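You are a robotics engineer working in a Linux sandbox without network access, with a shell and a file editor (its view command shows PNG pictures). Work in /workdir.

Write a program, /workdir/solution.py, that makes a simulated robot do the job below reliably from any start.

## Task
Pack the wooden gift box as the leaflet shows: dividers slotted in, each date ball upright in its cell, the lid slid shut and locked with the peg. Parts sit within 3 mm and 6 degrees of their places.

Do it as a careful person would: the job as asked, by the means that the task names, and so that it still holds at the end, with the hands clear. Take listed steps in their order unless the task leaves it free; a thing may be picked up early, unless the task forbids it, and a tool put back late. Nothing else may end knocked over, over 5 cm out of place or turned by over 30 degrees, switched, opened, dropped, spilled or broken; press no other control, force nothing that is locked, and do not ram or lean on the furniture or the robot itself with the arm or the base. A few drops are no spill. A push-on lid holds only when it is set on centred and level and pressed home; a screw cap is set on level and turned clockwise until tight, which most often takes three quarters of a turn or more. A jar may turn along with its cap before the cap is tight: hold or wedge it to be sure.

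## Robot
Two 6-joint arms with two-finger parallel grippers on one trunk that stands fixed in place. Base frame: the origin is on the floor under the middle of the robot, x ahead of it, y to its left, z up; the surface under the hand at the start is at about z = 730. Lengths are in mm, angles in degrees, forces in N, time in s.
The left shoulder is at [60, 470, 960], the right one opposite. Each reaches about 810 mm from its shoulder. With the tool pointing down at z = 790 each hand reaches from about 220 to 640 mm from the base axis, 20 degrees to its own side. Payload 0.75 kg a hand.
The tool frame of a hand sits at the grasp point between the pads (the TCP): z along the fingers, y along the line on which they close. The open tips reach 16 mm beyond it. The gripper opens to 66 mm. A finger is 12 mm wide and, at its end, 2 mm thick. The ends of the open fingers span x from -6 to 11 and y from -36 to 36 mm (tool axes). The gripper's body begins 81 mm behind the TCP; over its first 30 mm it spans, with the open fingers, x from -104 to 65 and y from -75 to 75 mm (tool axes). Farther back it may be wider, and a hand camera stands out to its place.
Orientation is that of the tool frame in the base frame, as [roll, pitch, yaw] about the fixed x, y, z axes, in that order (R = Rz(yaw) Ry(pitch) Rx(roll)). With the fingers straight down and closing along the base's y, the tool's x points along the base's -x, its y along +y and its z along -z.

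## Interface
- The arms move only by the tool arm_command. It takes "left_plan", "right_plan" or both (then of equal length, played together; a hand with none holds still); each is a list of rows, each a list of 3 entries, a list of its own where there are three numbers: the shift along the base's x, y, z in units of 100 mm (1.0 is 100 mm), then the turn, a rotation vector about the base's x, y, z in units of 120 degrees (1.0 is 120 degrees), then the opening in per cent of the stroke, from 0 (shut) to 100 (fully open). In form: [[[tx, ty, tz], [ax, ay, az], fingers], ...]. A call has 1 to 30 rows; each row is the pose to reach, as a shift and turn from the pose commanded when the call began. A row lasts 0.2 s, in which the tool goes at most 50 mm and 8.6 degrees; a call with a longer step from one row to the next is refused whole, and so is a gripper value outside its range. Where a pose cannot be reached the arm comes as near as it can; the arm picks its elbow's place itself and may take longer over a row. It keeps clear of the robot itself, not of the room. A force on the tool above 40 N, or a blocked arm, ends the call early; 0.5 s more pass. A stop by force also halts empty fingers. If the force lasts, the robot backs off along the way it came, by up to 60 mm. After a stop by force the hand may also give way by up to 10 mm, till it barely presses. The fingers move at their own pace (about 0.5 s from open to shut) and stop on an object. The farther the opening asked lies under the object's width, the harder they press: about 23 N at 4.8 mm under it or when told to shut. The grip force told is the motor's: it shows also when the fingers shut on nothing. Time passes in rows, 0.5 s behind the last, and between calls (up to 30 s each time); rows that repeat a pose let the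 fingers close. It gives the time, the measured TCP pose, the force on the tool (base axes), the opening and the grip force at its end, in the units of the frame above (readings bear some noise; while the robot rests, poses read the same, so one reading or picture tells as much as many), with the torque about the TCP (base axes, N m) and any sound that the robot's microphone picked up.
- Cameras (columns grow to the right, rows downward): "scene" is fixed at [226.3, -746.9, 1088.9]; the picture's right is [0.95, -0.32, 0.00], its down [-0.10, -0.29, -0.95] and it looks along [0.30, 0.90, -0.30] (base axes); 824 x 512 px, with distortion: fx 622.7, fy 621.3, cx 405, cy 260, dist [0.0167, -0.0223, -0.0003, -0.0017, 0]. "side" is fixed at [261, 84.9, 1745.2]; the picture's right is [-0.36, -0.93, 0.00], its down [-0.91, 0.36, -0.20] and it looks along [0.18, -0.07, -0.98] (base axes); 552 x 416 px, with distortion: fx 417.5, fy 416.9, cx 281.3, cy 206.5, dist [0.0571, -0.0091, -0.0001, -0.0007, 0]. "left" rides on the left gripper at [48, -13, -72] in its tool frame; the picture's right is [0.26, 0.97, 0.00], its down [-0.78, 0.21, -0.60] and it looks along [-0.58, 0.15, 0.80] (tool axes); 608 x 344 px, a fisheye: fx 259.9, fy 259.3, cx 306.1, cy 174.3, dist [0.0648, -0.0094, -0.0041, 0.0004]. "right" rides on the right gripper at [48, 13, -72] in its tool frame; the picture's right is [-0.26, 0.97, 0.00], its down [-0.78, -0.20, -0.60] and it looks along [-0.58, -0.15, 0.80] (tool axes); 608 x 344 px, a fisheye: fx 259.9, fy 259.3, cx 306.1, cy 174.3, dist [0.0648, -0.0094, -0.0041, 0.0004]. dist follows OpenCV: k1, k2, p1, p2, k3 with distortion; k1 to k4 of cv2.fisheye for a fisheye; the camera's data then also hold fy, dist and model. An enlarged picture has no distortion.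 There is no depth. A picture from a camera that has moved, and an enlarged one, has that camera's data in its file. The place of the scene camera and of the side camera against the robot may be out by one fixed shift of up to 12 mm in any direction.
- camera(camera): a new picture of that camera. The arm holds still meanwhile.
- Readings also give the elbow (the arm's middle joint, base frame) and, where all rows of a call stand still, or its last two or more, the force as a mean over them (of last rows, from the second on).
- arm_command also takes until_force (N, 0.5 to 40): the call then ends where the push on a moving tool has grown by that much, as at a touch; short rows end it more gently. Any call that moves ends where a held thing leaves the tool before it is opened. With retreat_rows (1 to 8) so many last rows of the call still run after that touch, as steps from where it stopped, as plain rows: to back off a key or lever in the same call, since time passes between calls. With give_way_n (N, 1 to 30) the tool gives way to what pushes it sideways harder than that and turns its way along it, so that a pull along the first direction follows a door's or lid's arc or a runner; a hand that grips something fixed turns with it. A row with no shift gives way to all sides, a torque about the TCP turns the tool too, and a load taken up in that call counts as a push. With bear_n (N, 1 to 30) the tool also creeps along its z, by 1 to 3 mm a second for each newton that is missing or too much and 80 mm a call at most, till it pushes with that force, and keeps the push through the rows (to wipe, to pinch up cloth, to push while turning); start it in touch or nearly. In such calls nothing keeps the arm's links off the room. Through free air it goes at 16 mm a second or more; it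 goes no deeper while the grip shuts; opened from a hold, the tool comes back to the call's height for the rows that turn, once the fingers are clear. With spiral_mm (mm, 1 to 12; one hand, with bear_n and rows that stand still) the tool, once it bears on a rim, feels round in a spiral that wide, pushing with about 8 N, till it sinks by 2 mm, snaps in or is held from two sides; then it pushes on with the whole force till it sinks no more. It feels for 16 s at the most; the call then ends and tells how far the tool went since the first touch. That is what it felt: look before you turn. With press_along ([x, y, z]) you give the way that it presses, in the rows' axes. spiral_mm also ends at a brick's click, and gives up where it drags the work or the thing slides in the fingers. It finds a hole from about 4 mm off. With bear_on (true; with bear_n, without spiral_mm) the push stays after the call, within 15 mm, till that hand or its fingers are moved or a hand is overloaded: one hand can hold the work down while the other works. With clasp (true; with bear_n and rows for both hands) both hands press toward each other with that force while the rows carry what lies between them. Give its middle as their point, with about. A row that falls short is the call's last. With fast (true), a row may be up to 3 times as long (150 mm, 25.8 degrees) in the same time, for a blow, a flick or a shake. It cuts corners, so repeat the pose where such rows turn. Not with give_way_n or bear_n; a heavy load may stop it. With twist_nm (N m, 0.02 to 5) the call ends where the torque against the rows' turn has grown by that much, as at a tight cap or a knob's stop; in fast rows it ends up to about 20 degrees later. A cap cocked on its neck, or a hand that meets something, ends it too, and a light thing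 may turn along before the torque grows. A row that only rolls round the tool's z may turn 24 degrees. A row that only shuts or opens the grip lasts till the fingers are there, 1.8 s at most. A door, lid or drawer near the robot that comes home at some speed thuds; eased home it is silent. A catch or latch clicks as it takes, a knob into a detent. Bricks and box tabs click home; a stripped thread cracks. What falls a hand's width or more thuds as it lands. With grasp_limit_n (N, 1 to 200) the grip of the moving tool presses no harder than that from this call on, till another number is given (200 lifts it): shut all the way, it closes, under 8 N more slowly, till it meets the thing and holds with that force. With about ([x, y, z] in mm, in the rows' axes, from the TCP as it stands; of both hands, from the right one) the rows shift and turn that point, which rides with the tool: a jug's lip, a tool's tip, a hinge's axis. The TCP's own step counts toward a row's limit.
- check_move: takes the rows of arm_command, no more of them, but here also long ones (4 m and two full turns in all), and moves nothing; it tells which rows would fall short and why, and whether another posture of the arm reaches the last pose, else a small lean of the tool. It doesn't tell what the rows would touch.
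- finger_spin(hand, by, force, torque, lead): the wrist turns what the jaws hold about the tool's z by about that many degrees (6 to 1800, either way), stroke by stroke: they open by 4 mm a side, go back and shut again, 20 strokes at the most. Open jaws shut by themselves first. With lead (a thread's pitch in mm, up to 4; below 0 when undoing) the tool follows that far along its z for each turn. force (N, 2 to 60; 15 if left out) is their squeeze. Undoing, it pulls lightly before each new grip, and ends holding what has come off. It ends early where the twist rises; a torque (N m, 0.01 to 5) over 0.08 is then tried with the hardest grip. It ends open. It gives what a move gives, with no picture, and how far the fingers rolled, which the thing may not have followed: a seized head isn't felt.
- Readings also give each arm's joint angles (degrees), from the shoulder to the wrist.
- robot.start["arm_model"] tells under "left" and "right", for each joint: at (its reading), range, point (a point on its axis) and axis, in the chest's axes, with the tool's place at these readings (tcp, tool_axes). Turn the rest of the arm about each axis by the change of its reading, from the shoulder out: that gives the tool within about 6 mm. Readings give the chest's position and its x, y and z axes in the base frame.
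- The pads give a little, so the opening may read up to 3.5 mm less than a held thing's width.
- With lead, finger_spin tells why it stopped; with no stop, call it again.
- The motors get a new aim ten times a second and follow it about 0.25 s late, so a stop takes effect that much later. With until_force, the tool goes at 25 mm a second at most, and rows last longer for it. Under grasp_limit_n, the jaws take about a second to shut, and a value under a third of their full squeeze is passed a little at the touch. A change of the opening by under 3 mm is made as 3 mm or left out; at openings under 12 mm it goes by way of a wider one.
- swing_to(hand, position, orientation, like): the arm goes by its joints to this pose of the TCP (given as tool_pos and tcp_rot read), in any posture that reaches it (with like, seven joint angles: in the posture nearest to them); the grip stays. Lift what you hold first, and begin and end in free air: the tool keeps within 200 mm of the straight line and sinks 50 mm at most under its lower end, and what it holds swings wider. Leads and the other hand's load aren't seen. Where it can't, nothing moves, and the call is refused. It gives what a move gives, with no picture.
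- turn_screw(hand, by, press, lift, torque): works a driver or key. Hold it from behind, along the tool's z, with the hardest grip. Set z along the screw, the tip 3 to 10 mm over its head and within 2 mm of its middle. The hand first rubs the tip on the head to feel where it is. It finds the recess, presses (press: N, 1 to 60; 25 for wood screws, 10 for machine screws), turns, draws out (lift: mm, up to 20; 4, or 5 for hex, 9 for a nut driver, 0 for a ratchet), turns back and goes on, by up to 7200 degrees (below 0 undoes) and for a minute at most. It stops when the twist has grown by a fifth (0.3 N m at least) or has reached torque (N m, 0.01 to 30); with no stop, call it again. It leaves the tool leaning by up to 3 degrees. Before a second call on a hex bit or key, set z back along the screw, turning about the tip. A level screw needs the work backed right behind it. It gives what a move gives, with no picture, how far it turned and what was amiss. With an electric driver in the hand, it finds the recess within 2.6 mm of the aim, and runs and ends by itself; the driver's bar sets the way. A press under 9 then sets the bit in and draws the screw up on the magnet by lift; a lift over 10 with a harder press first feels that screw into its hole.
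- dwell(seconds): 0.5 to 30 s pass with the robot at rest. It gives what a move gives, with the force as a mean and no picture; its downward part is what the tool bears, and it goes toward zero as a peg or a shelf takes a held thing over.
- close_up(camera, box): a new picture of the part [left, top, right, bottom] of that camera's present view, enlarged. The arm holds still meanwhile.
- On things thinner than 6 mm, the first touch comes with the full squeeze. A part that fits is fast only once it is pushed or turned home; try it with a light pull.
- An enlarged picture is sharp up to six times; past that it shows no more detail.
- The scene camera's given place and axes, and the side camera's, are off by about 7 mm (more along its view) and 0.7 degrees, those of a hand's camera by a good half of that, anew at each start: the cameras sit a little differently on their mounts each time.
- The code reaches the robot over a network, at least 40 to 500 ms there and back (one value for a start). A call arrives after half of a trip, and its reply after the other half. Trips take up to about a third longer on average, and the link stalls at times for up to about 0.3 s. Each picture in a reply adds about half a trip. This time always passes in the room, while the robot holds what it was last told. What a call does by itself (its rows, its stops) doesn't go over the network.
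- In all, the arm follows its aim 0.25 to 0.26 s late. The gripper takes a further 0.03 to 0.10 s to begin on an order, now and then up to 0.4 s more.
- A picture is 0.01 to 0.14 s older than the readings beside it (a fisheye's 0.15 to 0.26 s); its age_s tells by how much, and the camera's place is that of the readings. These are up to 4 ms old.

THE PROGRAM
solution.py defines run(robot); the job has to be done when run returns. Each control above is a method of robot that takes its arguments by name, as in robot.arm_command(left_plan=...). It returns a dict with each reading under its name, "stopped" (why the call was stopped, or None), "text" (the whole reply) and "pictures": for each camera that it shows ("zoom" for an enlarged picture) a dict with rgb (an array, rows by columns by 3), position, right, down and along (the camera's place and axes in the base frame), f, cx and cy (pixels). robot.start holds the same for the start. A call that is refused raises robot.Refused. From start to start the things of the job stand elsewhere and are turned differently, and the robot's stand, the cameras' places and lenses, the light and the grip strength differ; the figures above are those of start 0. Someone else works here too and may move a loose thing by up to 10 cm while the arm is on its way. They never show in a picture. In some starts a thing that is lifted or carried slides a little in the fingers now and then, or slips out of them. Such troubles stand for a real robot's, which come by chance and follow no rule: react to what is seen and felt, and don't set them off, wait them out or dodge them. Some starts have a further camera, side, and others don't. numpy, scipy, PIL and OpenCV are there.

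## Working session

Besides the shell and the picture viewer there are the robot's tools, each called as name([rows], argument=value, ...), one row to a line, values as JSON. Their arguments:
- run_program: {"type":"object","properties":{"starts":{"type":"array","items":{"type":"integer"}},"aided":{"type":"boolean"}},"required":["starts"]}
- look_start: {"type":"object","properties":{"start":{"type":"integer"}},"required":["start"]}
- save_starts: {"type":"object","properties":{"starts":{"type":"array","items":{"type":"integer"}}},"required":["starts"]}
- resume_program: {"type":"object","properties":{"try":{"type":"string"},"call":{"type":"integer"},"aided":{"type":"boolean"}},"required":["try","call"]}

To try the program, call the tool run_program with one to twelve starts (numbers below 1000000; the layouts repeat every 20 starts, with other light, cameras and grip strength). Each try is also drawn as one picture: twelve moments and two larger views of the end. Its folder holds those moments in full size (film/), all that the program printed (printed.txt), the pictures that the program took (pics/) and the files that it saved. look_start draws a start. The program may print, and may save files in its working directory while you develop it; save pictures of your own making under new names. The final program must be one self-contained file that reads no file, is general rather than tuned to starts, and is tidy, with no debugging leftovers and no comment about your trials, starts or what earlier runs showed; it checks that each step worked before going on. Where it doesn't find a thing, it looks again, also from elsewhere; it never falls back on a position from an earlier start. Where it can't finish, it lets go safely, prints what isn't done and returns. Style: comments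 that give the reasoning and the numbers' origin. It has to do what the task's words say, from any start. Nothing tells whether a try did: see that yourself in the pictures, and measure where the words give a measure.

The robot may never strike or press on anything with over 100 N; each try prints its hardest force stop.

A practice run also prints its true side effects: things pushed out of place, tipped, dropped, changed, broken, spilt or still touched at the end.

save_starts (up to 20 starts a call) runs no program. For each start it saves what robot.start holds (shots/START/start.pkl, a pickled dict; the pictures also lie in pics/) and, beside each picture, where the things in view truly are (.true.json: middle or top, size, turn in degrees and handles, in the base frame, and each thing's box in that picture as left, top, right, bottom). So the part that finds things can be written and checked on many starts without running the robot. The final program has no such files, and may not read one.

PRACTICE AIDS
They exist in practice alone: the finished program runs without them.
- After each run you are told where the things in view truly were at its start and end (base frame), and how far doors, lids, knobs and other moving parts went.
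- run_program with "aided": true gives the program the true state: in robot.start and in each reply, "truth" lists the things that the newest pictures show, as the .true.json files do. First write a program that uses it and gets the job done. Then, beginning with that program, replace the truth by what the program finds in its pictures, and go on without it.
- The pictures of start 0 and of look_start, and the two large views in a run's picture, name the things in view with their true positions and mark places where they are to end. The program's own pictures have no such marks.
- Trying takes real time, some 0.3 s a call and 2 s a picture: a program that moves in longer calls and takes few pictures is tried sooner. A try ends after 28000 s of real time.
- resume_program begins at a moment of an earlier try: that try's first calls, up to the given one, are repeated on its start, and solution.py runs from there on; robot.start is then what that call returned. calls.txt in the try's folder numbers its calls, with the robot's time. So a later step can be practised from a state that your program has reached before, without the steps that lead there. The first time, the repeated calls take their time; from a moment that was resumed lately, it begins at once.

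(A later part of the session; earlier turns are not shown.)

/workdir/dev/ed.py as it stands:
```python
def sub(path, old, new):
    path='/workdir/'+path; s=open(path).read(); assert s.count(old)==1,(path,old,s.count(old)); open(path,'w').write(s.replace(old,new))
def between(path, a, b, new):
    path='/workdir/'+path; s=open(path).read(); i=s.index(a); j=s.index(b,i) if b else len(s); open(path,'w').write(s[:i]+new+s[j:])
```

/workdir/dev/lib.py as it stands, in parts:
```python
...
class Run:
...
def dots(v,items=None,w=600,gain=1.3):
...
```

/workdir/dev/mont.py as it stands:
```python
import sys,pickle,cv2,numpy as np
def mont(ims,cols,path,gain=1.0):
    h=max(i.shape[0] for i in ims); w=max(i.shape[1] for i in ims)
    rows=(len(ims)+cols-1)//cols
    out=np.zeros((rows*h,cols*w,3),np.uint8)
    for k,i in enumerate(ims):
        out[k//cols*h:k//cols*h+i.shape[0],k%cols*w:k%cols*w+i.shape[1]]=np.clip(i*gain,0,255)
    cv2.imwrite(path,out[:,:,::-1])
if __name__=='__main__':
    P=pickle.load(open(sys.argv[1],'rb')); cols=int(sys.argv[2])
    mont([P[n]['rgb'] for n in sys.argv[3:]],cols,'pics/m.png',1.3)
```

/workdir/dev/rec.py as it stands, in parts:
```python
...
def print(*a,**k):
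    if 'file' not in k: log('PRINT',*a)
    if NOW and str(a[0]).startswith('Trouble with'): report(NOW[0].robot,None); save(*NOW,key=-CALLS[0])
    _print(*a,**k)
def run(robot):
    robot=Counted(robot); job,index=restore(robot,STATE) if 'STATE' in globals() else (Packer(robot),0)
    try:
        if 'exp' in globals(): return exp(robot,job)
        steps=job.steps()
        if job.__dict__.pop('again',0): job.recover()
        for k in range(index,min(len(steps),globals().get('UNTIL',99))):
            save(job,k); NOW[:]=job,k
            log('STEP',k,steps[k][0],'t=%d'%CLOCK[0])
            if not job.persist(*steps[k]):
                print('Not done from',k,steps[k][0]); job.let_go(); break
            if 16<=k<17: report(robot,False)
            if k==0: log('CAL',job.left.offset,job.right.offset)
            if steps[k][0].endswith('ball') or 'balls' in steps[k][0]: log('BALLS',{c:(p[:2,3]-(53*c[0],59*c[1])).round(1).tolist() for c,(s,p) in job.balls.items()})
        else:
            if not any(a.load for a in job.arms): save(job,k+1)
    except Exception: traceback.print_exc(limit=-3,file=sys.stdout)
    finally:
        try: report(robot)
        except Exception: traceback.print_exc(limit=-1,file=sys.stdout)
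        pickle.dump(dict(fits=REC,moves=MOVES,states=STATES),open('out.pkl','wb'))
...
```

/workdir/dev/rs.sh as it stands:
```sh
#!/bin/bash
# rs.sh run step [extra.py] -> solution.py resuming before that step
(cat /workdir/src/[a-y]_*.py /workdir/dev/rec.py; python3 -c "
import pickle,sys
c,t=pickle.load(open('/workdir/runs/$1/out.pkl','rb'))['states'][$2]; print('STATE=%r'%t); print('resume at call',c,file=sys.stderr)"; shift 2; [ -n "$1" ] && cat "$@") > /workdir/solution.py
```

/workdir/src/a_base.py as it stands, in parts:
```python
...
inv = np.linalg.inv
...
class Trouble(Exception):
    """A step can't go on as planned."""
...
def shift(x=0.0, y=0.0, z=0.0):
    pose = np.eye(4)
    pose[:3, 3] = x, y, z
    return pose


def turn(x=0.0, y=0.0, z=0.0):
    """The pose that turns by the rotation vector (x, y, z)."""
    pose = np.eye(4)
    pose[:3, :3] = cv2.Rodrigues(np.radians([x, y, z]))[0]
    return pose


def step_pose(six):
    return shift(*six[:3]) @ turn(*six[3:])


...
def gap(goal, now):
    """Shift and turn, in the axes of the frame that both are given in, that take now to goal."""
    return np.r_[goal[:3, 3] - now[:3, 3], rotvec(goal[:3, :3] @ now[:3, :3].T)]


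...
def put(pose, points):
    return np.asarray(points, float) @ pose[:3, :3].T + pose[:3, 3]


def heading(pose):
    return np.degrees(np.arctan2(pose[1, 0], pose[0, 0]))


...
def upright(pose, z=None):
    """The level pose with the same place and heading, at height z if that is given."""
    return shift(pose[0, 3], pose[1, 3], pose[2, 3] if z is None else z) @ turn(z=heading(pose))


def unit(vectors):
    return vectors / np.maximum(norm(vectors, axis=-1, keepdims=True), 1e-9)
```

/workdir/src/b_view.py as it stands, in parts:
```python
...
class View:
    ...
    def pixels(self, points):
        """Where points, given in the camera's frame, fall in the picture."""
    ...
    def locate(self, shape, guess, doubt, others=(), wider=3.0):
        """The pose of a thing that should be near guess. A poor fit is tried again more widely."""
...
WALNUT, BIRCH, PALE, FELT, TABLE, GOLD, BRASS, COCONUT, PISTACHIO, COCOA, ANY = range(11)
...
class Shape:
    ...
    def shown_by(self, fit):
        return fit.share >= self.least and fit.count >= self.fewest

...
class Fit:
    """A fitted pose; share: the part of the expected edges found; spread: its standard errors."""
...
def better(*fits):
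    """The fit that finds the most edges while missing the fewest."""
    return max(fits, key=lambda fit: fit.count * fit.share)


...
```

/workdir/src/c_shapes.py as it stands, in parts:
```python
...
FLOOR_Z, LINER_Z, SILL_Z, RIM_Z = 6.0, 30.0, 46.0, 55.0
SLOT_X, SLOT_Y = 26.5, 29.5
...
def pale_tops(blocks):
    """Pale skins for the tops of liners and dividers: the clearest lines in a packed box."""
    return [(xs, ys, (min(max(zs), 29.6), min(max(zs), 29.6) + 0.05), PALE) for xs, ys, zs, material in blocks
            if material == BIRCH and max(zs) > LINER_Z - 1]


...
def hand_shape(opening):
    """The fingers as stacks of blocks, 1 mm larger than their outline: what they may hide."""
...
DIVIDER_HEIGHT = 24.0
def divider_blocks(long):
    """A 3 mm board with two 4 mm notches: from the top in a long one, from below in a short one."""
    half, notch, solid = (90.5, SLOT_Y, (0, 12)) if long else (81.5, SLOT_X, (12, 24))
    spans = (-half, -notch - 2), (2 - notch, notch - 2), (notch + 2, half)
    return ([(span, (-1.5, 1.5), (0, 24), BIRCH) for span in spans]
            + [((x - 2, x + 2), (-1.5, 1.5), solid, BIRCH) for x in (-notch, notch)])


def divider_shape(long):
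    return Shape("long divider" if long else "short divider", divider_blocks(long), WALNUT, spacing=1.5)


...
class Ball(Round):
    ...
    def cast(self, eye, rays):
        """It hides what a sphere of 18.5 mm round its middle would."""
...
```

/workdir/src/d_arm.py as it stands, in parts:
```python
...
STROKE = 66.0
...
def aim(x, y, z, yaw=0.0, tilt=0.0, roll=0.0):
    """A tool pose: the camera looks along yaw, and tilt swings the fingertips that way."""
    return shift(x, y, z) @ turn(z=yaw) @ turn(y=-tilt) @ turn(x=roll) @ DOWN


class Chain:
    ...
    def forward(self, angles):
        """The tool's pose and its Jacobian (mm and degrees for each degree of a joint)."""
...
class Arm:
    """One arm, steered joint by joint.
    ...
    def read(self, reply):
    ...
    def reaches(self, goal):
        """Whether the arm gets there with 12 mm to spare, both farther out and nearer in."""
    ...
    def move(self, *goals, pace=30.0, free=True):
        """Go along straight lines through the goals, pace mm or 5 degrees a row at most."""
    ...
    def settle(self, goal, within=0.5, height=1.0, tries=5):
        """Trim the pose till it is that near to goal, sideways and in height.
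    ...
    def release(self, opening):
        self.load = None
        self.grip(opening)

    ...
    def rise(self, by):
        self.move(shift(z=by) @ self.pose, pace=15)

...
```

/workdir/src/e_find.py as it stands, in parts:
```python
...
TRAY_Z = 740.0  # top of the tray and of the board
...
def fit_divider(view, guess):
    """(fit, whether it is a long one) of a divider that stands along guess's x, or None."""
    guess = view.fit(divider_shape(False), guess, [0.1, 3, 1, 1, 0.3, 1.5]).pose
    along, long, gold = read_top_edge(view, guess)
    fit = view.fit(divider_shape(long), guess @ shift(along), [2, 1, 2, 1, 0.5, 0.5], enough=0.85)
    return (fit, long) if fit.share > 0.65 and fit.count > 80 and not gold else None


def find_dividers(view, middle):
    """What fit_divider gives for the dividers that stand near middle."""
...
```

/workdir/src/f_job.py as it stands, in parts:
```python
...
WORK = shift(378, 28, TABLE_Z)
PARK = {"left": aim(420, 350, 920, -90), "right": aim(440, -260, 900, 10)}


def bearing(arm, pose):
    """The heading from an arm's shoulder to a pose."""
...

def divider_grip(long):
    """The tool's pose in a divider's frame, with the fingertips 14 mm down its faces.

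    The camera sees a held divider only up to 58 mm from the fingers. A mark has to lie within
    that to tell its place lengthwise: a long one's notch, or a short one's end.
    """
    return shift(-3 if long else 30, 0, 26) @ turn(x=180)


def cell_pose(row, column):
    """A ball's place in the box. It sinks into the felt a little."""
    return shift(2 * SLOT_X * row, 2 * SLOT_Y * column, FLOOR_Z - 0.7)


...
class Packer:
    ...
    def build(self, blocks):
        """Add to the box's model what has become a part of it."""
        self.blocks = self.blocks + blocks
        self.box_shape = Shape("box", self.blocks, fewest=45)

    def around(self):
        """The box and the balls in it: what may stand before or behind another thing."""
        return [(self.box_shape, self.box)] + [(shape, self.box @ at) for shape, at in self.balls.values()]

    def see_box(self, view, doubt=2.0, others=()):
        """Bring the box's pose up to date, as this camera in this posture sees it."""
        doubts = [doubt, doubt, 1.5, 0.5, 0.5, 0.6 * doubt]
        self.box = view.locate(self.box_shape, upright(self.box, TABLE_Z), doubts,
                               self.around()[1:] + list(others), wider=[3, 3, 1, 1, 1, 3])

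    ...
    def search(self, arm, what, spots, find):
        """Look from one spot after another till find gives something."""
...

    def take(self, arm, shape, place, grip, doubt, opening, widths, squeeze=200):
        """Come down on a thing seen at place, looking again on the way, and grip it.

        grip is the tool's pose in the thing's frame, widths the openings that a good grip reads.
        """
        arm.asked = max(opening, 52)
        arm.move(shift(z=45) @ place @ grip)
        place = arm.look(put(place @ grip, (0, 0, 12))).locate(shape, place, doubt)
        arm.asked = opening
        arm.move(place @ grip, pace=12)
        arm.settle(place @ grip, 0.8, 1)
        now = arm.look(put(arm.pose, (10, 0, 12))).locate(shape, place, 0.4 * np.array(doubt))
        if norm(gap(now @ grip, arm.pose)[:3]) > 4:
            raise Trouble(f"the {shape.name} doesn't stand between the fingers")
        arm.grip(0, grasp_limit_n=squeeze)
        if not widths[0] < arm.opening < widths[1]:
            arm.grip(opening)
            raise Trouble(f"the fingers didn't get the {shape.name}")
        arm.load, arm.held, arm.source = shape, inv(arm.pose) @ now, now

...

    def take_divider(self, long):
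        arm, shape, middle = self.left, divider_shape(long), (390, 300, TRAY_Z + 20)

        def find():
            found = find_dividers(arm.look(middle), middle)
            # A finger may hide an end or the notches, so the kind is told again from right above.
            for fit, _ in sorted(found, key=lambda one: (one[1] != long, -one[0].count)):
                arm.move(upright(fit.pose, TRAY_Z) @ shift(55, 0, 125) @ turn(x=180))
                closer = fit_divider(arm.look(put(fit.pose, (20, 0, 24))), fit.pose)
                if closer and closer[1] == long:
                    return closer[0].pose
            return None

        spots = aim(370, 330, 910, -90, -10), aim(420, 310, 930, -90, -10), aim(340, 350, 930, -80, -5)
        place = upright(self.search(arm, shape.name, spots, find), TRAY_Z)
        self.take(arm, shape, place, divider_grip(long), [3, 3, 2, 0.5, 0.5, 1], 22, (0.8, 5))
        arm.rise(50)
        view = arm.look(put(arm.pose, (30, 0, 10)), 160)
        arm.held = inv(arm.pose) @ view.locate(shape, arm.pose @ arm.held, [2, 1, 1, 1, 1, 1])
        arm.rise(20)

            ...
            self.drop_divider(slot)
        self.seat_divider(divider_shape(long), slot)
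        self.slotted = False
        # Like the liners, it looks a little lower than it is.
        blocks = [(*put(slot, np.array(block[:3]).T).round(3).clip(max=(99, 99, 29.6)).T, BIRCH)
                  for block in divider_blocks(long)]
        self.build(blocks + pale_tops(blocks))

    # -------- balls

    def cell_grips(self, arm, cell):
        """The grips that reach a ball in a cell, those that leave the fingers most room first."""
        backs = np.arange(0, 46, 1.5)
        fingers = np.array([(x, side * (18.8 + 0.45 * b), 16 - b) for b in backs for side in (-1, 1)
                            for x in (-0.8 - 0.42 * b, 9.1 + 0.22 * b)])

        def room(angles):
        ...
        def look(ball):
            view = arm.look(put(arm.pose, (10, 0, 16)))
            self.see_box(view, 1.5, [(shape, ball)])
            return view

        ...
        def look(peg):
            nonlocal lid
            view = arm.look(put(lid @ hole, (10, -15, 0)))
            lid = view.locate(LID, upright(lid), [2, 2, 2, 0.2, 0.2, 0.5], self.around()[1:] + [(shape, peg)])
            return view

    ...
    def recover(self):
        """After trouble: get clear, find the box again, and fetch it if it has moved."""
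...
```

```bash
cd /workdir && cat dev/ed.py && cat > /tmp/new.py <<'E'
import sys; sys.path.insert(0,'/workdir/dev')
s=open('/workdir/src/f_job.py').read()
a=s.index('def divider_grip(long):'); b=s.index('def cell_pose')
s=s[:a]+s[b:]
s=s.replace('''PARK = {"left": aim(420, 350, 920, -90), "right": aim(440, -260, 900, 10)}
''','''PARK = {"left": aim(420, 350, 920, -90), "right": aim(440, -260, 900, 10)}
# The tool's pose in a divider's frame: over its middle, the fingertips 14 mm down its faces.
DIVIDER_GRIP = shift(-3, 0, 26) @ turn(x=180)
''')
a=s.index('    def take_divider(self, long):'); b=s.index('    # -------- balls')
s=s[:a]+'''    def grip_divider(self, shape, place):
        arm = self.left
        self.take(arm, shape, place, DIVIDER_GRIP, [3, 3, 2, 0.5, 0.5, 1], 22, (0.8, 5), others=self.around())
        # The shut fingers have brought it into their middle plane.
        slid = gap(DIVIDER_GRIP @ arm.held, np.eye(4))
        arm.held = inv(DIVIDER_GRIP) @ step_pose(slid * (1, 0, 1, 0, 1, 0))

    def take_divider(self, long):
        arm, shape, middle = self.left, divider_shape(long), (390, 300, TRAY_Z + 20)

        def find():
            found = find_dividers(arm.look(middle), middle)
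            # A finger may hide an end or the notches, so the kind is told again from right above.
            for fit, _ in sorted(found, key=lambda one: (one[1] != long, -one[0].count)):
                arm.move(upright(fit.pose, TRAY_Z) @ shift(55, 0, 125) @ turn(x=180))
                closer = fit_divider(arm.look(put(fit.pose, (20, 0, 24))), fit.pose)
                if closer and closer[1] == long:
                    return closer[0].pose
            return None

        spots = aim(370, 330, 910, -90, -10), aim(420, 310, 930, -90, -10), aim(340, 350, 930, -80, -5)
        self.grip_divider(shape, upright(self.search(arm, shape.name, spots, find), TRAY_Z))
        arm.rise(70)

    def see_held_divider(self, home, doubt=1.5):
        """The held divider's pose in the frame of its place in the box, from both hands' cameras.

        Its own hand's camera looks along it and sees only a stub: that tells the place sideways
        and the heading. The other one sees its side: the place lengthwise, height and pitch.
        """
        arm, helper = self.arms
        view = arm.look(put(arm.pose, (20, -8, 16)))
        self.see_box(view, doubt, [(arm.load, arm.pose @ arm.held)])
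        own = view.fit(arm.load, arm.pose @ arm.held, [1, 0.2, 1, 0.2, 0.7, 0.15], self.around())
        own = own.pose if arm.load.shown_by(own) else arm.pose @ arm.held
        view = helper.look(put(self.box, (0, 0, 35)), 240)
        view.hands.append((hand_shape(arm.opening), arm.pose))
        box = view.locate(self.box_shape, self.box, [3, 3, 2, 0.5, 0.5, 0.7], [(arm.load, own)])
        link = self.box @ inv(box)
        now = link @ view.locate(arm.load, inv(link) @ own, [2, 0.03, 2.5, 0.1, 1.5, 0.03], [(self.box_shape, box)])
        arm.held = inv(arm.pose) @ now
        return inv(self.box @ home) @ now

    def lower_divider(self, home):
        """Bring the divider between the walls, 4 mm over its slots.

        It is only 1 mm shorter than the box is wide. So it goes down askew, and only the wrist,
        which moves smoothly, turns it straight.
        """
        arm = self.left
        askew = turn(z=25 if heading(home) == 90 else -25)

        def tool(height):
            return self.box @ home @ shift(z=height) @ inv(arm.held) @ askew

        arm.move(tool(64))
        self.see_held_divider(home, 3)
        arm.settle(tool(60), 1.5, 3)
        arm.move(tool(31), pace=10)
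        for _ in range(7):
            arm.settle(tool(28), 0.3, 1.6, 2)
            self.see_held_divider(home)
            error = np.abs(gap(inv(self.box @ home @ shift(z=28)) @ arm.pose @ inv(askew) @ arm.held, np.eye(4)))
            # A degree of pitch lowers an end by 1.5 mm.
            if error[0] < 0.6 and error[1] < 1.5 and error[2] + 1.5 * error[4] < 2.6:
                break
        if error[0] > 2 or error[2] + 1.5 * error[4] > 4:
            raise Trouble("the divider doesn't go down between the walls")
        self.slotted = True
        arm.move(arm.pose @ inv(askew), free=False)

    def drop_divider(self, home):
        """Level the divider and let it drop: from 3 mm over its slots, or from where it is in them."""
        arm = self.left
        now = self.see_held_divider(home)
        inside = put(now, [(-85, 0, 0), (85, 0, 0)])[:, 2].max() < DIVIDER_HEIGHT - 3
        height = 4 if inside else DIVIDER_HEIGHT + 3
        for _ in range(7):
            error = np.abs(gap(now, shift(z=height)))
            # A degree of heading shifts the ends by 1.5 mm; the slots have 0.5 mm of play a side.
            if (inside or error[1] + 1.5 * error[5] < 0.65) and error[2] < 2.2 and error[4] < 1:
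                break
            # Lengthwise the walls have it now; to pull against them would only drag the box.
            arm.settle(self.box @ home @ shift(now[0, 3], 0, height) @ inv(arm.held), 0.15, 2, 1)
            now = self.see_held_divider(home)
        arm.release(12)
        arm.rise(45)

    def see_divider(self, shape, home):
        """The pose of a divider that is in or on its slots, in the frame of its place."""
        arm = self.left
        arm.asked = STROKE
        arm.move(self.box @ aim(-60, 70, 130, -45))
        view = arm.look(put(self.box, (0, 0, 20)), 260)
        self.see_box(view, 2, [(shape, self.box @ home)])
        best = Fit(self.box)
        for height in (0, 12, 24):
            if best.share < 0.75:
                prior = self.box @ home @ shift(z=height)
                best = better(best, view.fit(shape, prior, [0.5, 0.5 + height / 12, 5, 1, 2, 0.3 + height / 24], self.around()))
        if not shape.shown_by(best):
            raise Trouble(f"the {shape.name} isn't seen in the box")
        return inv(self.box @ home) @ best.pose

    def add_divider(self, long, side):
        arm, helper = self.arms
        shape = divider_shape(long)
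        home = (shift(side * SLOT_X, 0, FLOOR_Z) @ turn(z=90) if long
                else shift(0, side * SLOT_Y, FLOOR_Z) @ turn(z=180))
        helper.asked = STROKE
        helper.move(self.box @ aim(-150, -190, 140, 48, 10))
        if not self.slotted:
            if not arm.load:
                self.take_divider(long)
            self.lower_divider(home)
        for _ in range(4):
            if arm.load:
                self.drop_divider(home)
            seat = self.see_divider(shape, home)
            if put(seat, [(-85, 0, 0), (85, 0, 0)])[:, 2].max() < 2.5:
                break
            # It wedges between the walls when one end drops first, by 3 degrees.
            self.grip_divider(shape, self.box @ home @ seat)
        else:
            raise Trouble("the divider doesn't drop into its slots")
        self.slotted = False
        # Like the liners, it looks a little lower than it is.
        blocks = [(*put(home, np.array(block[:3]).T).round(3).clip(max=(99, 99, 29.6)).T, BIRCH)
                  for block in divider_blocks(long)]
        self.build(blocks + pale_tops(blocks))

'''+s[b:]
s=s.replace('def take(self, arm, shape, place, grip, doubt, opening, widths, squeeze=200):','def take(self, arm, shape, place, grip, doubt, opening, widths, squeeze=200, others=()):')
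s=s.replace('(0, 0, 12))).locate(shape, place, doubt)','(0, 0, 12))).locate(shape, place, doubt, others)').replace('.locate(shape, place, 0.4 * np.array(doubt))','.locate(shape, place, 0.4 * np.array(doubt), others)')
open('/workdir/src/f_job.py','w').write(s)
E
python3 /tmp/new.py && cat > /tmp/x.py <<'E'
UNTIL=6
E
dev/rs.sh 030_start36 4 /tmp/x.py
```

```text
def sub(path, old, new):
    path='/workdir/'+path; s=open(path).read(); assert s.count(old)==1,(path,old,s.count(old)); open(path,'w').write(s.replace(old,new))
def between(path, a, b, new):
    path='/workdir/'+path; s=open(path).read(); i=s.index(a); j=s.index(b,i) if b else len(s); open(path,'w').write(s[:i]+new+s[j:])resume at call 99
```

```bash
cd /workdir/dev && cat > /tmp/new.py <<'E'
import sys; sys.path.insert(0,'/workdir/dev')
from ed import *
between('src/f_job.py','    def lower_divider(self, home):','    def see_divider(self, shape, home):','''    def lower_divider(self, home):
        """Bring the divider between the walls, 4 mm over its slots.

        It is only 1 mm shorter than the box is wide. So it goes down askew, and only the wrist,
        which moves smoothly, turns it straight.
        """
        arm = self.left

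        def tool(height):
            return self.box @ home @ shift(z=height) @ inv(arm.held) @ askew(home)

        arm.move(tool(64))
        self.see_held_divider(home, 3)
        arm.settle(tool(60), 1.5, 3)
        arm.move(tool(31), pace=10)
        for _ in range(7):
            arm.settle(tool(28), 0.3, 1.6, 2)
            self.see_held_divider(home)
            error = np.abs(gap(inv(self.box @ home @ shift(z=28)) @ arm.pose @ inv(askew(home)) @ arm.held, np.eye(4)))
            # A degree of pitch lowers an end by 1.5 mm.
            if error[0] < 0.6 and error[1] < 1.5 and error[2] + 1.5 * error[4] < 2.6:
                break
        if error[0] > 2 or error[2] + 1.5 * error[4] > 4:
            raise Trouble("the divider doesn't go down between the walls")
        self.slotted = True
        arm.move(arm.pose @ inv(askew(home)), free=False)

    def drop_divider(self, home, inside):
        """Level the divider and let it drop: from 3 mm over its slots, or from inside them."""
        arm = self.left
        height = 4 if inside else DIVIDER_HEIGHT + 3
        try:
            for _ in range(8):
                now = self.see_held_divider(home)
                error = np.abs(gap(now, shift(z=height)))
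                # A degree of heading shifts the ends by 1.5 mm; the slots have 0.5 mm of play a side.
                aside = 0 if inside else error[1] + 1.5 * error[5]
                if aside < 0.65 and error[2] < 2.2 and error[4] < 1 or aside > 10:
                    break
                # Lengthwise the walls have it now; to pull against them would only drag the box.
                arm.settle(self.box @ home @ shift(now[0, 3], 0, height) @ inv(arm.held), 0.15, 2, 1)
            if aside > 2:
                raise Trouble("the divider doesn't line up with its slots")
        except Trouble:
            # Drawn straight up between the walls it might wedge and lift the box.
            if arm.load and not inside:
                arm.move(arm.pose @ askew(home), free=False)
                self.slotted = False
            else:
                arm.release(12)
            raise
        arm.release(12)
        arm.rise(45)

''')
sub('src/f_job.py','''        for _ in range(4):
            if arm.load:
                self.drop_divider(home)
            seat = self.see_divider(shape, home)
            if put(seat, [(-85, 0, 0), (85, 0, 0)])[:, 2].max() < 2.5:
                break
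            # It wedges between the walls when one end drops first, by 3 degrees.
            self.grip_divider(shape, self.box @ home @ seat)
        else:
            raise Trouble("the divider doesn't drop into its slots")
''','''            self.drop_divider(home, False)
        for last in (False, False, False, True):
            seat = self.see_divider(shape, home)
            high_end = put(seat, [(-85, 0, 0), (85, 0, 0)])[:, 2].max()
            if high_end < 2.5:
                break
            if last:
                raise Trouble("the divider doesn't drop into its slots")
            # When one end drops 3 degrees ahead of the other, it wedges between the walls.
            self.grip_divider(shape, self.box @ home @ seat)
            self.drop_divider(home, high_end < DIVIDER_HEIGHT - 2)
''')
sub('src/f_job.py','def cell_pose(','''def askew(home):
    """The wrist's turn that clears a divider's ends of the walls, its side toward the right hand."""
    return turn(z=-25 if home[0, 3] else 25)


def cell_pose(''')
E
python3 /tmp/new.py; cd ..; python3 - <<'E'
import sys; sys.path.insert(0,'/workdir/dev')
from lib import *
for home in (shift(26.5,0,6)@turn(z=90),shift(0,29.5,6)@turn(z=180)):
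    print(heading(home@DIVIDER_GRIP@askew(home)@inv(DIVIDER_GRIP)))
E
```

```text
115.0
155.0
```

```bash
cd /workdir && dev/rs.sh 030_start36 4 /tmp/x.py
```

```text
resume at call 99
```

resume_program(try="030_start36", call=99, aided=true)

```text
start 36: the program ran to its end; ended at 250 s after 73 calls; force stops 0; side effects: none; picture: runs/031_start36/film.png
truly, at the start (base frame, mm): wooden gift box middle [509.0, 62.0, 757.0], turned -96.0 degrees; long divider middle [412.0, 311.0, 752.0], turned -88.0 degrees; short divider middle [348.0, 308.0, 752.0], turned -88.0 degrees; long divider middle [444.0, 312.0, 752.0], turned -88.0 degrees; short divider middle [380.0, 309.0, 752.0], turned -88.0 degrees; coconut date ball middle [436.0, -146.0, 756.0], turned -92.0 degrees; coconut date ball middle [433.0, -216.0, 756.0], turned -92.0 degrees; coconut date ball middle [431.0, -286.0, 756.0], turned -92.0 degrees; pistachio date ball middle [511.0, -148.0, 756.0], turned -92.0 degrees; pistachio date ball middle [508.0, -218.0, 756.0], turned -92.0 degrees; pistachio date ball middle [506.0, -288.0, 756.0], turned -92.0 degrees; cocoa date ball middle [586.0, -151.0, 756.0], turned -92.0 degrees; cocoa date ball middle [583.0, -221.0, 756.0], turned -92.0 degrees; cocoa date ball middle [581.0, -291.0, 756.0], turned -92.0 degrees; sliding window lid middle [563.0, 318.0, 757.0], turned -88.0 degrees; brass peg middle [365.0, -298.0, 760.0], turned -92.0 degrees
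truly, at the end (base frame, mm): wooden gift box middle [381.0, 33.0, 757.0], turned -90.0 degrees; long divider middle [354.0, 31.0, 748.0], turned -90.0 degrees; short divider middle [381.0, 1.0, 748.0], turned 0.0 degrees; long divider middle [407.0, 31.0, 748.0], turned -90.0 degrees; short divider middle [381.0, 60.0, 748.0], turned 0.0 degrees; coconut date ball middle [436.0, -146.0, 756.0], turned -92.0 degrees; coconut date ball middle [433.0, -216.0, 756.0], turned -92.0 degrees; coconut date ball middle [431.0, -286.0, 756.0], turned -92.0 degrees; pistachio date ball middle [511.0, -148.0, 756.0], turned -92.0 degrees; pistachio date ball middle [508.0, -218.0, 756.0], turned -92.0 degrees; pistachio date ball middle [506.0, -288.0, 756.0], turned -92.0 degrees; cocoa date ball middle [586.0, -151.0, 756.0], turned -92.0 degrees; cocoa date ball middle [583.0, -221.0, 756.0], turned -92.0 degrees; cocoa date ball middle [581.0, -291.0, 756.0], turned -92.0 degrees; sliding window lid middle [563.0, 318.0, 757.0], turned -88.0 degrees; brass peg middle [365.0, -298.0, 760.0], turned -92.0 degrees
```

```bash
cd /workdir && grep -v "fit_divider\|TRUTHS" runs/031_start36/log.txt | cut -c1-170 | head -90
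```

```text
99 STEP 4 a short divider t=0
100   move r move<add_divider [ 227.3 -158.6  870.3] by 237.2 miss [2.2 1.5 3.6] F [-1.8 -1.9  0.1]
101   move l move<search [370. 330. 910.] by 238.7 miss [ 0.2 -0.2  3.1] F [ 3.1 -0.4 -0.9]
103   move l move<find [339.5 365.2 865. ] by 67.2 miss [1.4 0.  2.4] F [ 2.1 -0.9 -0.2]
105   move l move<take [343.7 307.9 811. ] by 80.5 miss [-1.6  0.9 -0.1] F [-4.9  1.6 -0.2]
106 #12 take<grip_divider short_divider 0.94 175 [ 1.   1.  -0.2  0.1  0.1 -0. ] @ [342.6 311.8 739.8]
107   move l move<take [342.8 308.9 765.8] by 45.2 miss [ 0.8 -0.3  0.9] F [-0.6  1.3 -0.2]
108   move l settle<take [342.8 308.9 766.6] by 0.9 miss [ 0.5 -1.4  0.1] F [ 0.4  0.7 -3.4]
109   move l settle<take [342.8 308.9 766.7] by 1.4 miss [-0.7  1.1  0.4] F [ 0.2  0.7 -2.2]
110   move l move<settle [342.8 308.9 765.8] by 1.8 miss [-1.   0.9 -0.3] F [-2.3  1.3 -0.2]
111   move l settle<take [342.7 308.9 765.4] by 1.3 miss [-0.1 -0.3 -0. ] F [ 0.2  0.9 -1. ]
112 #13 take<grip_divider short_divider 0.95 156 [-1.4  0.3 -0.2 -0.1  0.  -0.1] @ [342.4 310.5 739.6]
113 grip left 0 -> 2.2 26.0
114   move l move<rise [343.  308.2 835.6] by 70.0 miss [ 0.8 -0.6 -0.6] F [ 6.5 -3.9 -1.6]
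115   move l move<lower_divider [378.5   3.  826.3] by 306.7 miss [-1.9  0.6 -5.1] F [  8.4 -11.4   0.1]
116 #14 see_held_divider<lower_divider box 0.88 1068 [-0.3  0.7 -1.1 -0.1 -0.1 -0. ] @ [375.8  33.  728.9]
116 #15 see_held_divider<lower_divider short_divider 0.97 71 [-0.1 -0.   0.1  0.  -0.3 -0.1] @ [374.5   4.7 795.4]
117 #16 see_held_divider<lower_divider box 0.85 1009 [ 2.2  0.5 -0.3 -0.1 -0.3 -0.1] @ [378.   33.6 728.6]
117 #17 see_held_divider<lower_divider short_divider 0.84 149 [-0.5  0.  -0.2  0.  -0.2 -0. ] @ [376.9   5.2 794.9]
118   move l move<lower_divider [377.3   3.7 792.1] by 29.2 miss [-0.2  1.3 -2.9] F [ 5.7 -8.9 -2.5]
119   move l settle<lower_divider [377.3   3.7 789.2] by 1.3 miss [0.2 0.9 0.4] F [-7.1  9.6  0.1]
120   move l settle<lower_divider [377.3   3.7 789.6] by 0.9 miss [ 0.4 -0.  -1.7] F [  7.5 -11.9  -2.7]
121 #18 see_held_divider<lower_divider box 0.87 718 [-0.5  0.1 -0.4 -0.3 -0.2  0. ] @ [375.3  33.1 729.6]
121 #19 see_held_divider<lower_divider short_divider 0.93 67 [ 0.5 -0.  -0.1 -0.   0.1 -0. ] @ [376.2   4.4 761.6]
122 #20 see_held_divider<lower_divider box 0.83 924 [1.7 0.1 0.  0.3 0.  0.1] @ [377.   33.3 729.6]
122 #21 see_held_divider<lower_divider short_divider 0.85 120 [-0.2 -0.   0.4  0.   0.4  0. ] @ [378.    4.3 761.8]
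123   move l move<settle [377.3   3.9 789.7] by 1.9 miss [-1.6  0.   0.4] F [ 1.9 -2.6 -0.1]
124   move l settle<lower_divider [377.3   3.9 790.1] by 1.6 miss [ 0.3  1.4 -0.1] F [ 2.2 -2.8 -0.7]
125 #22 see_held_divider<lower_divider box 0.87 745 [ 0.2  0.1 -0.5 -0.3 -0.1 -0.1] @ [375.5  33.2 729.5]
125 #23 see_held_divider<lower_divider short_divider 0.96 67 [ 0.1  0.  -0.1 -0.   0.  -0. ] @ [375.8   6.2 764. ]
126 #24 see_held_divider<lower_divider box 0.83 927 [ 1.8  0.2 -0.1  0.3 -0.1  0.1] @ [377.4  33.4 729.3]
126 #25 see_held_divider<lower_divider short_divider 0.84 115 [ 0.   0.   0.3  0.  -0.1 -0. ] @ [377.6   6.2 764. ]
127   move l move<lower_divider [377.6   5.3 790. ] by 0.0 miss [-0.  -0.  -0.1] F [ 4.9 -5.5 -1.1]
128 #26 see_held_divider<drop_divider box 0.87 718 [-0.  -0.5 -0.8 -0.2 -0.1  0.2] @ [375.5  32.7 729.2]
128 #27 see_held_divider<drop_divider short_divider 0.96 65 [-0.1  0.  -0.   0.   0.1  0. ] @ [375.7   5.2 764.2]
129 #28 see_held_divider<drop_divider box 0.81 977 [ 2.3  0.8 -0.2  0.  -0.2 -0.1] @ [377.8  33.5 729. ]
129 #29 see_held_divider<drop_divider short_divider 0.91 107 [ 0.4 -0.  -0.4  0.  -0.1  0. ] @ [377.3   6.  763.6]
130   move l settle<drop_divider [377.5   3.5 789.9] by 1.9 miss [-0.4 -0.8 -0.5] F [ 1.4 -2.8 -0.3]
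131 #30 see_held_divider<drop_divider box 0.87 707 [-0.2 -0.3 -0.5 -0.2 -0.2 -0. ] @ [375.3  32.4 729.5]
131 #31 see_held_divider<drop_divider short_divider 0.97 69 [-0.2 -0.   0.2  0.   0.  -0. ] @ [375.2   2.3 763.5]
132 #32 see_held_divider<drop_divider box 0.82 981 [ 2.4  1.1 -0.4  0.  -0.2 -0.1] @ [377.7  33.5 729.1]
132 #33 see_held_divider<drop_divider short_divider 0.92 107 [ 0.3 -0.  -0.2 -0.   0.1  0. ] @ [377.2   3.4 762.9]
133   move l settle<drop_divider [377.3   3.1 789.4] by 0.5 miss [-0.4 -0.  -1.2] F [ 6.3 -8.7 -1.2]
134 #34 see_held_divider<drop_divider box 0.87 696 [-0.1  0.2 -0.8 -0.1 -0.2  0. ] @ [375.2  32.6 729.2]
134 #35 see_held_divider<drop_divider short_divider 0.97 69 [-0.3 -0.   0.2  0.  -0.  -0. ] @ [374.9   2.8 762.3]
135 #36 see_held_divider<drop_divider box 0.82 968 [ 2.5  0.9 -0.1  0.  -0.2 -0.1] @ [377.7  33.5 729.1]
135 #37 see_held_divider<drop_divider short_divider 0.91 105 [ 0.3 -0.  -0.2 -0.  -0.   0. ] @ [377.    3.7 762.1]
136 grip left 12 -> 12.2 0.1
137   move l move<rise [377.    3.4 836.3] by 45.0 miss [-0.8  1.1 -5.7] F [ 10.2 -16.4  -2.4]
138   move l move<see_divider [314.2 102.4 858.8] by 119.3 miss [-0.  -0.7  2. ] F [ 5.2 -7.2 -1. ]
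139 #38 see_divider<add_divider box 0.80 1404 [ 1.1 -0.3  0.1 -0.  -0.1 -0.1] @ [376.3  32.3 730.1]
139 #39 see_divider<add_divider short_divider 0.90 47 [ 0.1  0.1 -0.8  0.  -0.2 -0. ] @ [376.4   2.7 735.3]
139 STEP 5 a short divider t=208
140   move r move<add_divider [ 227.5 -158.8  869.9] by 4.8 miss [ 0.5  0.2 -1. ] F [ 1.4  2.7 -2.6]
141   move l move<search [370. 330. 910.] by 240.1 miss [0.5 0.4 4.2] F [ 3.5 -1.6 -0.3]
143   move l move<find [372.2 367.3 865. ] by 61.5 miss [-0.2  0.6  1.9] F [-0.9  0.7 -0.3]
145   move l move<take [375.8 309.6 811. ] by 80.9 miss [-0.9  0.4 -0.2] F [-2.4  2.  -1.6]
146 #50 take<grip_divider short_divider 0.96 181 [-0.4  1.1 -1.6  0.3 -0.   0.1] @ [374.6 312.2 738.4]
147   move l move<take [374.9 309.2 764.4] by 46.4 miss [-0.6 -0.4  0.2] F [-1.3  0.8 -1.6]
148 #51 take<grip_divider short_divider 0.96 167 [-0.4 -0.  -0.2 -0.1  0.   0.2] @ [374.7 311.8 738.2]
149 grip left 0 -> 2.2 26.3
150   move l move<rise [374.8 308.8 834.8] by 70.0 miss [ 0.6  1.3 -0.2] F [ 3.9 -1.3 -0.8]
151   move l move<lower_divider [378.8  61.9 826.7] by 248.4 miss [-1.2  0.7 -1.7] F [-3.7  4.5 -0.2]
152 #52 see_held_divider<lower_divider box 0.92 1337 [-0.3  0.1 -0.5 -0.2 -0.  -0. ] @ [376.   32.4 729.5]
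152 #53 see_held_divider<lower_divider short_divider 0.97 64 [ 0.4 -0.1  0.7  0.1 -0.3 -0.1] @ [374.7  64.2 799.1]
153 #54 see_held_divider<lower_divider box 0.84 1658 [ 0.8  0.  -1.9  0.  -0.1  0. ] @ [376.8  32.4 727.6]
153 #55 see_held_divider<lower_divider short_divider 0.86 183 [-0.4  0.   0.2  0.   0.1 -0. ] @ [375.7  64.1 797.5]
154   move l move<settle [378.6  62.1 821. ] by 4.2 miss [-0.5  0.1 -0.4] F [-5.8  8.4 -1.1]
155   move l move<lower_divider [378.7  62.  792. ] by 28.6 miss [ 0.6  1.2 -1.5] F [ 2.7 -2.5  0. ]
156   move l settle<lower_divider [378.7  62.  790.5] by 1.4 miss [ 0.4 -0.1 -0.2] F [ 1.6 -2.1 -0.6]
157   move l settle<lower_divider [378.7  62.  790.2] by 0.5 miss [0.  0.3 0. ] F [-2.4  3.6 -0.5]
158 #56 see_held_divider<lower_divider box 0.86 930 [-0.4  0.3 -0.8 -0.3  0.   0. ] @ [375.6  32.7 729.2]
158 #57 see_held_divider<lower_divider short_divider 0.94 63 [ 0.3  0.  -0.1  0.   0.  -0. ] @ [375.9  63.6 764.5]
159 #58 see_held_divider<lower_divider box 0.87 1251 [ 1.4 -0.4 -2.4 -0.1 -0.2 -0. ] @ [377.   32.2 726.8]
159 #59 see_held_divider<lower_divider short_divider 0.92 105 [ 0.1  0.   0.4  0.  -0.1  0. ] @ [377.   63.3 762.4]
160   move l move<lower_divider [378.7  62.2 790.2] by 0.0 miss [-0.1  0.4  0.3] F [-6.9  7.  -0.5]
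161 #60 see_held_divider<drop_divider box 0.91 963 [-0.3 -0.2 -0.4 -0.4  0.  -0. ] @ [375.3  32.5 729.6]
161 #61 see_held_divider<drop_divider short_divider 0.96 65 [ 0.   0.  -0.2 -0.   0.1 -0. ] @ [375.3  62.7 765.1]
162 #62 see_held_divider<drop_divider box 0.87 1254 [ 1.7 -0.3 -3.  -0.1 -0.2 -0. ] @ [377.   32.2 726.6]
162 #63 see_held_divider<drop_divider short_divider 0.84 86 [ 0.4  0.   0.4 -0.   0.1 -0. ] @ [376.4  62.4 762.4]
163   move l move<settle [378.6  62.3 787.5] by 3.1 miss [ 0.5 -0.8  0.3] F [ 5.9 -6.7 -0.7]
164 #64 see_held_divider<drop_divider box 0.90 936 [ 0.6 -0.7 -0.5 -0.5 -0.1  0. ] @ [375.9  31.8 729.5]
164 #65 see_held_divider<drop_divider short_divider 0.97 65 [-0.4  0.  -0.1 -0.   0.  -0. ] @ [375.8  61.2 762.5]
165 #66 see_held_divider<drop_divider box 0.84 1285 [ 0.9  0.4 -2.9  0.1 -0.  -0.1] @ [376.8  32.1 726.6]
165 #67 see_held_divider<drop_divider short_divider 0.94 95 [ 0.1  0.  -0.8  0.   0.1 -0. ] @ [376.7  61.5 759. ]
166 grip left 12 -> 12.2 0.1
167   move l move<rise [378.3  62.2 832.3] by 45.0 miss [-0.7  1.2 -4.1] F [ 3.2 -3.2 -2.8]
168   move l move<see_divider [315.2 102.5 858.7] by 79.6 miss [0.5 0.1 0.2] F [ 0.8 -0.8 -3.6]
169 #68 see_divider<add_divider box 0.88 1677 [ 0.3  1.  -0.2 -0.2 -0.1 -0.1] @ [376.3  32.8 729.8]
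169 #69 see_divider<add_divider short_divider 0.97 72 [ 0.1  0.2 -1.  -0.2  0.  -0.1] @ [375.9  62.1 734.7]
```

```bash
cd /workdir/dev && cat > g2.py <<'E'
from lib import *
R=Run(sys.argv[1]); ims=[dots(R[int(k)],w=500) for k in sys.argv[2:]]
mont(ims,3,'/workdir/pics/m.png')
E
python3 g2.py 031_start36 17 29 39
```

```text
(no output)
```

View /workdir/pics/m.png

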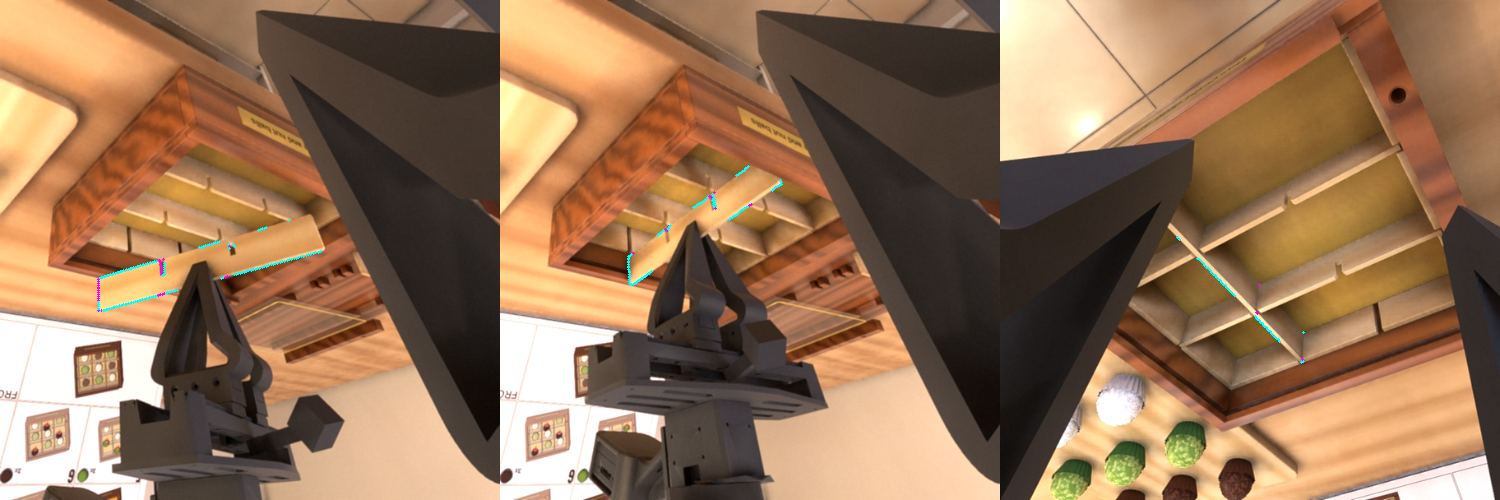

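```bash
cd /workdir/dev && cat > g3.py <<'E'
from lib import *
st=pickle.load(open('/workdir/shots/0/start.pkl','rb'))
class Rb: start=st
A=Arm(Rb,'right')
H=hand_shape(66)
for pos in ((-150,-190,140),(-150,-170,130),(-170,-160,140),(-130,-190,150)):
  for yaw in (45,52,57,62):
    for tilt in (10,20):
        T=aim(*pos,yaw,tilt); cam=T@A.eye
        P=np.array([(x,y,z) for x in np.linspace(-90,90,19) for y in np.linspace(-100,100,21) for z in (55,)])
        eye=put(inv(T),cam[:3,3]); rays=unit(put(inv(T),P)-eye)
        m,r=H.cast(eye,rays); px=A.whole.pixels(put(inv(cam),P))
        print(pos,yaw,tilt,'hidden %.2f'%(m==ANY).mean(),px.min(0).round(),px.max(0).round(),A.reaches(WORK@T))
E
python3 g3.py
```

```text
(-150, -190, 140) 45 10 hidden 0.16 [269. 175.] [471. 279.] True
(-150, -190, 140) 45 20 hidden 0.17 [265. 148.] [462. 241.] True
(-150, -190, 140) 52 10 hidden 0.05 [245. 180.] [447. 284.] True
(-150, -190, 140) 52 20 hidden 0.06 [242. 153.] [438. 246.] True
(-150, -190, 140) 57 10 hidden 0.01 [228. 182.] [430. 286.] True
(-150, -190, 140) 57 20 hidden 0.01 [225. 155.] [421. 249.] True
(-150, -190, 140) 62 10 hidden 0.03 [211. 184.] [413. 288.] True
(-150, -190, 140) 62 20 hidden 0.03 [208. 157.] [404. 251.] True
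(-150, -170, 130) 45 10 hidden 0.12 [254. 177.] [467. 283.] True
(-150, -170, 130) 45 20 hidden 0.13 [251. 151.] [458. 245.] True
(-150, -170, 130) 52 10 hidden 0.03 [230. 180.] [443. 288.] True
(-150, -170, 130) 52 20 hidden 0.04 [228. 154.] [434. 250.] True
(-150, -170, 130) 57 10 hidden 0.02 [213. 181.] [426. 290.] True
(-150, -170, 130) 57 20 hidden 0.03 [211. 156.] [418. 253.] True
(-150, -170, 130) 62 10 hidden 0.06 [196. 182.] [409. 291.] True
(-150, -170, 130) 62 20 hidden 0.07 [193. 157.] [401. 254.] True
(-170, -160, 140) 45 10 hidden 0.05 [243. 179.] [448. 281.] True
(-170, -160, 140) 45 20 hidden 0.05 [239. 152.] [439. 243.] True
(-170, -160, 140) 52 10 hidden 0.02 [218. 180.] [425. 285.] True
(-170, -160, 140) 52 20 hidden 0.02 [215. 154.] [416. 247.] True
(-170, -160, 140) 57 10 hidden 0.06 [201. 180.] [408. 286.] True
(-170, -160, 140) 57 20 hidden 0.06 [198. 154.] [400. 249.] True
(-170, -160, 140) 62 10 hidden 0.12 [183. 179.] [391. 287.] True
(-170, -160, 140) 62 20 hidden 0.14 [181. 154.] [383. 251.] True
(-130, -190, 150) 45 10 hidden 0.24 [276. 152.] [480. 269.] True
(-130, -190, 150) 45 20 hidden 0.25 [271. 125.] [471. 231.] True
(-130, -190, 150) 52 10 hidden 0.11 [253. 158.] [457. 274.] True
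(-130, -190, 150) 52 20 hidden 0.12 [249. 131.] [448. 237.] True
(-130, -190, 150) 57 10 hidden 0.05 [237. 162.] [440. 277.] True
(-130, -190, 150) 57 20 hidden 0.05 [233. 134.] [432. 240.] True
(-130, -190, 150) 62 10 hidden 0.01 [220. 164.] [423. 279.] True
(-130, -190, 150) 62 20 hidden 0.02 [217. 137.] [415. 242.] True
```

```bash
cd /workdir/dev && python3 - <<'E'
from ed import *
sub('src/f_job.py','aim(-150, -190, 140, 48, 10)','aim(-150, -190, 140, 57, 15)')
sub('dev/rec.py',"        if job.__dict__.pop('again',0): job.recover()\n","""        if 'PATCH' in globals():
            r=robot.dwell(seconds=.5)
            for a in job.arms: a.read(r); a.command=a.chain.forward(a.angles+a.bias)[0]; a.asked=a.opening
            job.__dict__.update(PATCH,again=1)
        if job.__dict__.pop('again',0): job.recover()
""")
E
cd ..; grep -n "STEP" runs/030_start40/log.txt runs/030_start44/log.txt runs/028_start25/log.txt | grep divider; printf 'UNTIL=3\nPATCH=dict(slotted=True)\n' > /tmp/x.py; dev/rs.sh 030_start40 2 /tmp/x.py
```

```text
runs/030_start40/log.txt:34:30 STEP 2 a long divider t=57
runs/030_start40/log.txt:104:79 STEP 3 a long divider t=130
runs/030_start40/log.txt:154:109 STEP 4 a short divider t=173
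runs/030_start40/log.txt:217:151 STEP 5 a short divider t=242
runs/030_start44/log.txt:38:34 STEP 2 a long divider t=62
runs/030_start44/log.txt:93:70 STEP 3 a long divider t=112
runs/030_start44/log.txt:180:125 STEP 4 a short divider t=186
runs/030_start44/log.txt:252:174 STEP 5 a short divider t=253
runs/028_start25/log.txt:35:33 STEP 2 a long divider t=61
runs/028_start25/log.txt:79:63 STEP 3 a long divider t=102
runs/028_start25/log.txt:126:96 STEP 4 a short divider t=148resume at call 30
```

resume_program(try="030_start40", call=72, aided=true)

```text
start 40: the program ran to its end; ended at 164 s after 34 calls; force stops 0; side effects: none; picture: runs/032_start40/film.png
truly, at the start (base frame, mm): wooden gift box middle [487.0, 41.0, 757.0], turned -94.0 degrees; long divider middle [408.0, 293.0, 752.0], turned -85.0 degrees; short divider middle [344.0, 287.0, 752.0], turned -85.0 degrees; long divider middle [440.0, 296.0, 752.0], turned -85.0 degrees; short divider middle [376.0, 290.0, 752.0], turned -85.0 degrees; coconut date ball middle [420.0, -154.0, 756.0], turned -88.0 degrees; coconut date ball middle [423.0, -224.0, 756.0], turned -88.0 degrees; coconut date ball middle [425.0, -294.0, 756.0], turned -88.0 degrees; pistachio date ball middle [495.0, -151.0, 756.0], turned -88.0 degrees; pistachio date ball middle [498.0, -221.0, 756.0], turned -88.0 degrees; pistachio date ball middle [500.0, -291.0, 756.0], turned -88.0 degrees; cocoa date ball middle [570.0, -148.0, 756.0], turned -88.0 degrees; cocoa date ball middle [573.0, -218.0, 756.0], turned -88.0 degrees; cocoa date ball middle [575.0, -288.0, 756.0], turned -88.0 degrees; sliding window lid middle [558.0, 307.0, 757.0], turned -85.0 degrees; brass peg middle [361.0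, -311.0, 760.0], turned -88.0 degrees
truly, at the end (base frame, mm): wooden gift box middle [380.0, 34.0, 757.0], turned -90.0 degrees; long divider middle [408.0, 293.0, 752.0], turned -85.0 degrees; short divider middle [344.0, 287.0, 752.0], turned -85.0 degrees; long divider middle [406.0, 31.0, 748.0], turned -90.0 degrees; short divider middle [376.0, 290.0, 752.0], turned -85.0 degrees; coconut date ball middle [420.0, -154.0, 756.0], turned -88.0 degrees; coconut date ball middle [423.0, -224.0, 756.0], turned -88.0 degrees; coconut date ball middle [425.0, -294.0, 756.0], turned -88.0 degrees; pistachio date ball middle [495.0, -151.0, 756.0], turned -88.0 degrees; pistachio date ball middle [498.0, -221.0, 756.0], turned -88.0 degrees; pistachio date ball middle [500.0, -291.0, 756.0], turned -88.0 degrees; cocoa date ball middle [570.0, -148.0, 756.0], turned -88.0 degrees; cocoa date ball middle [573.0, -218.0, 756.0], turned -88.0 degrees; cocoa date ball middle [575.0, -288.0, 756.0], turned -88.0 degrees; sliding window lid middle [558.0, 307.0, 757.0], turned -85.0 degrees; brass peg middle [361.0, -311.0, 760.0], turned -88.0 degrees
```

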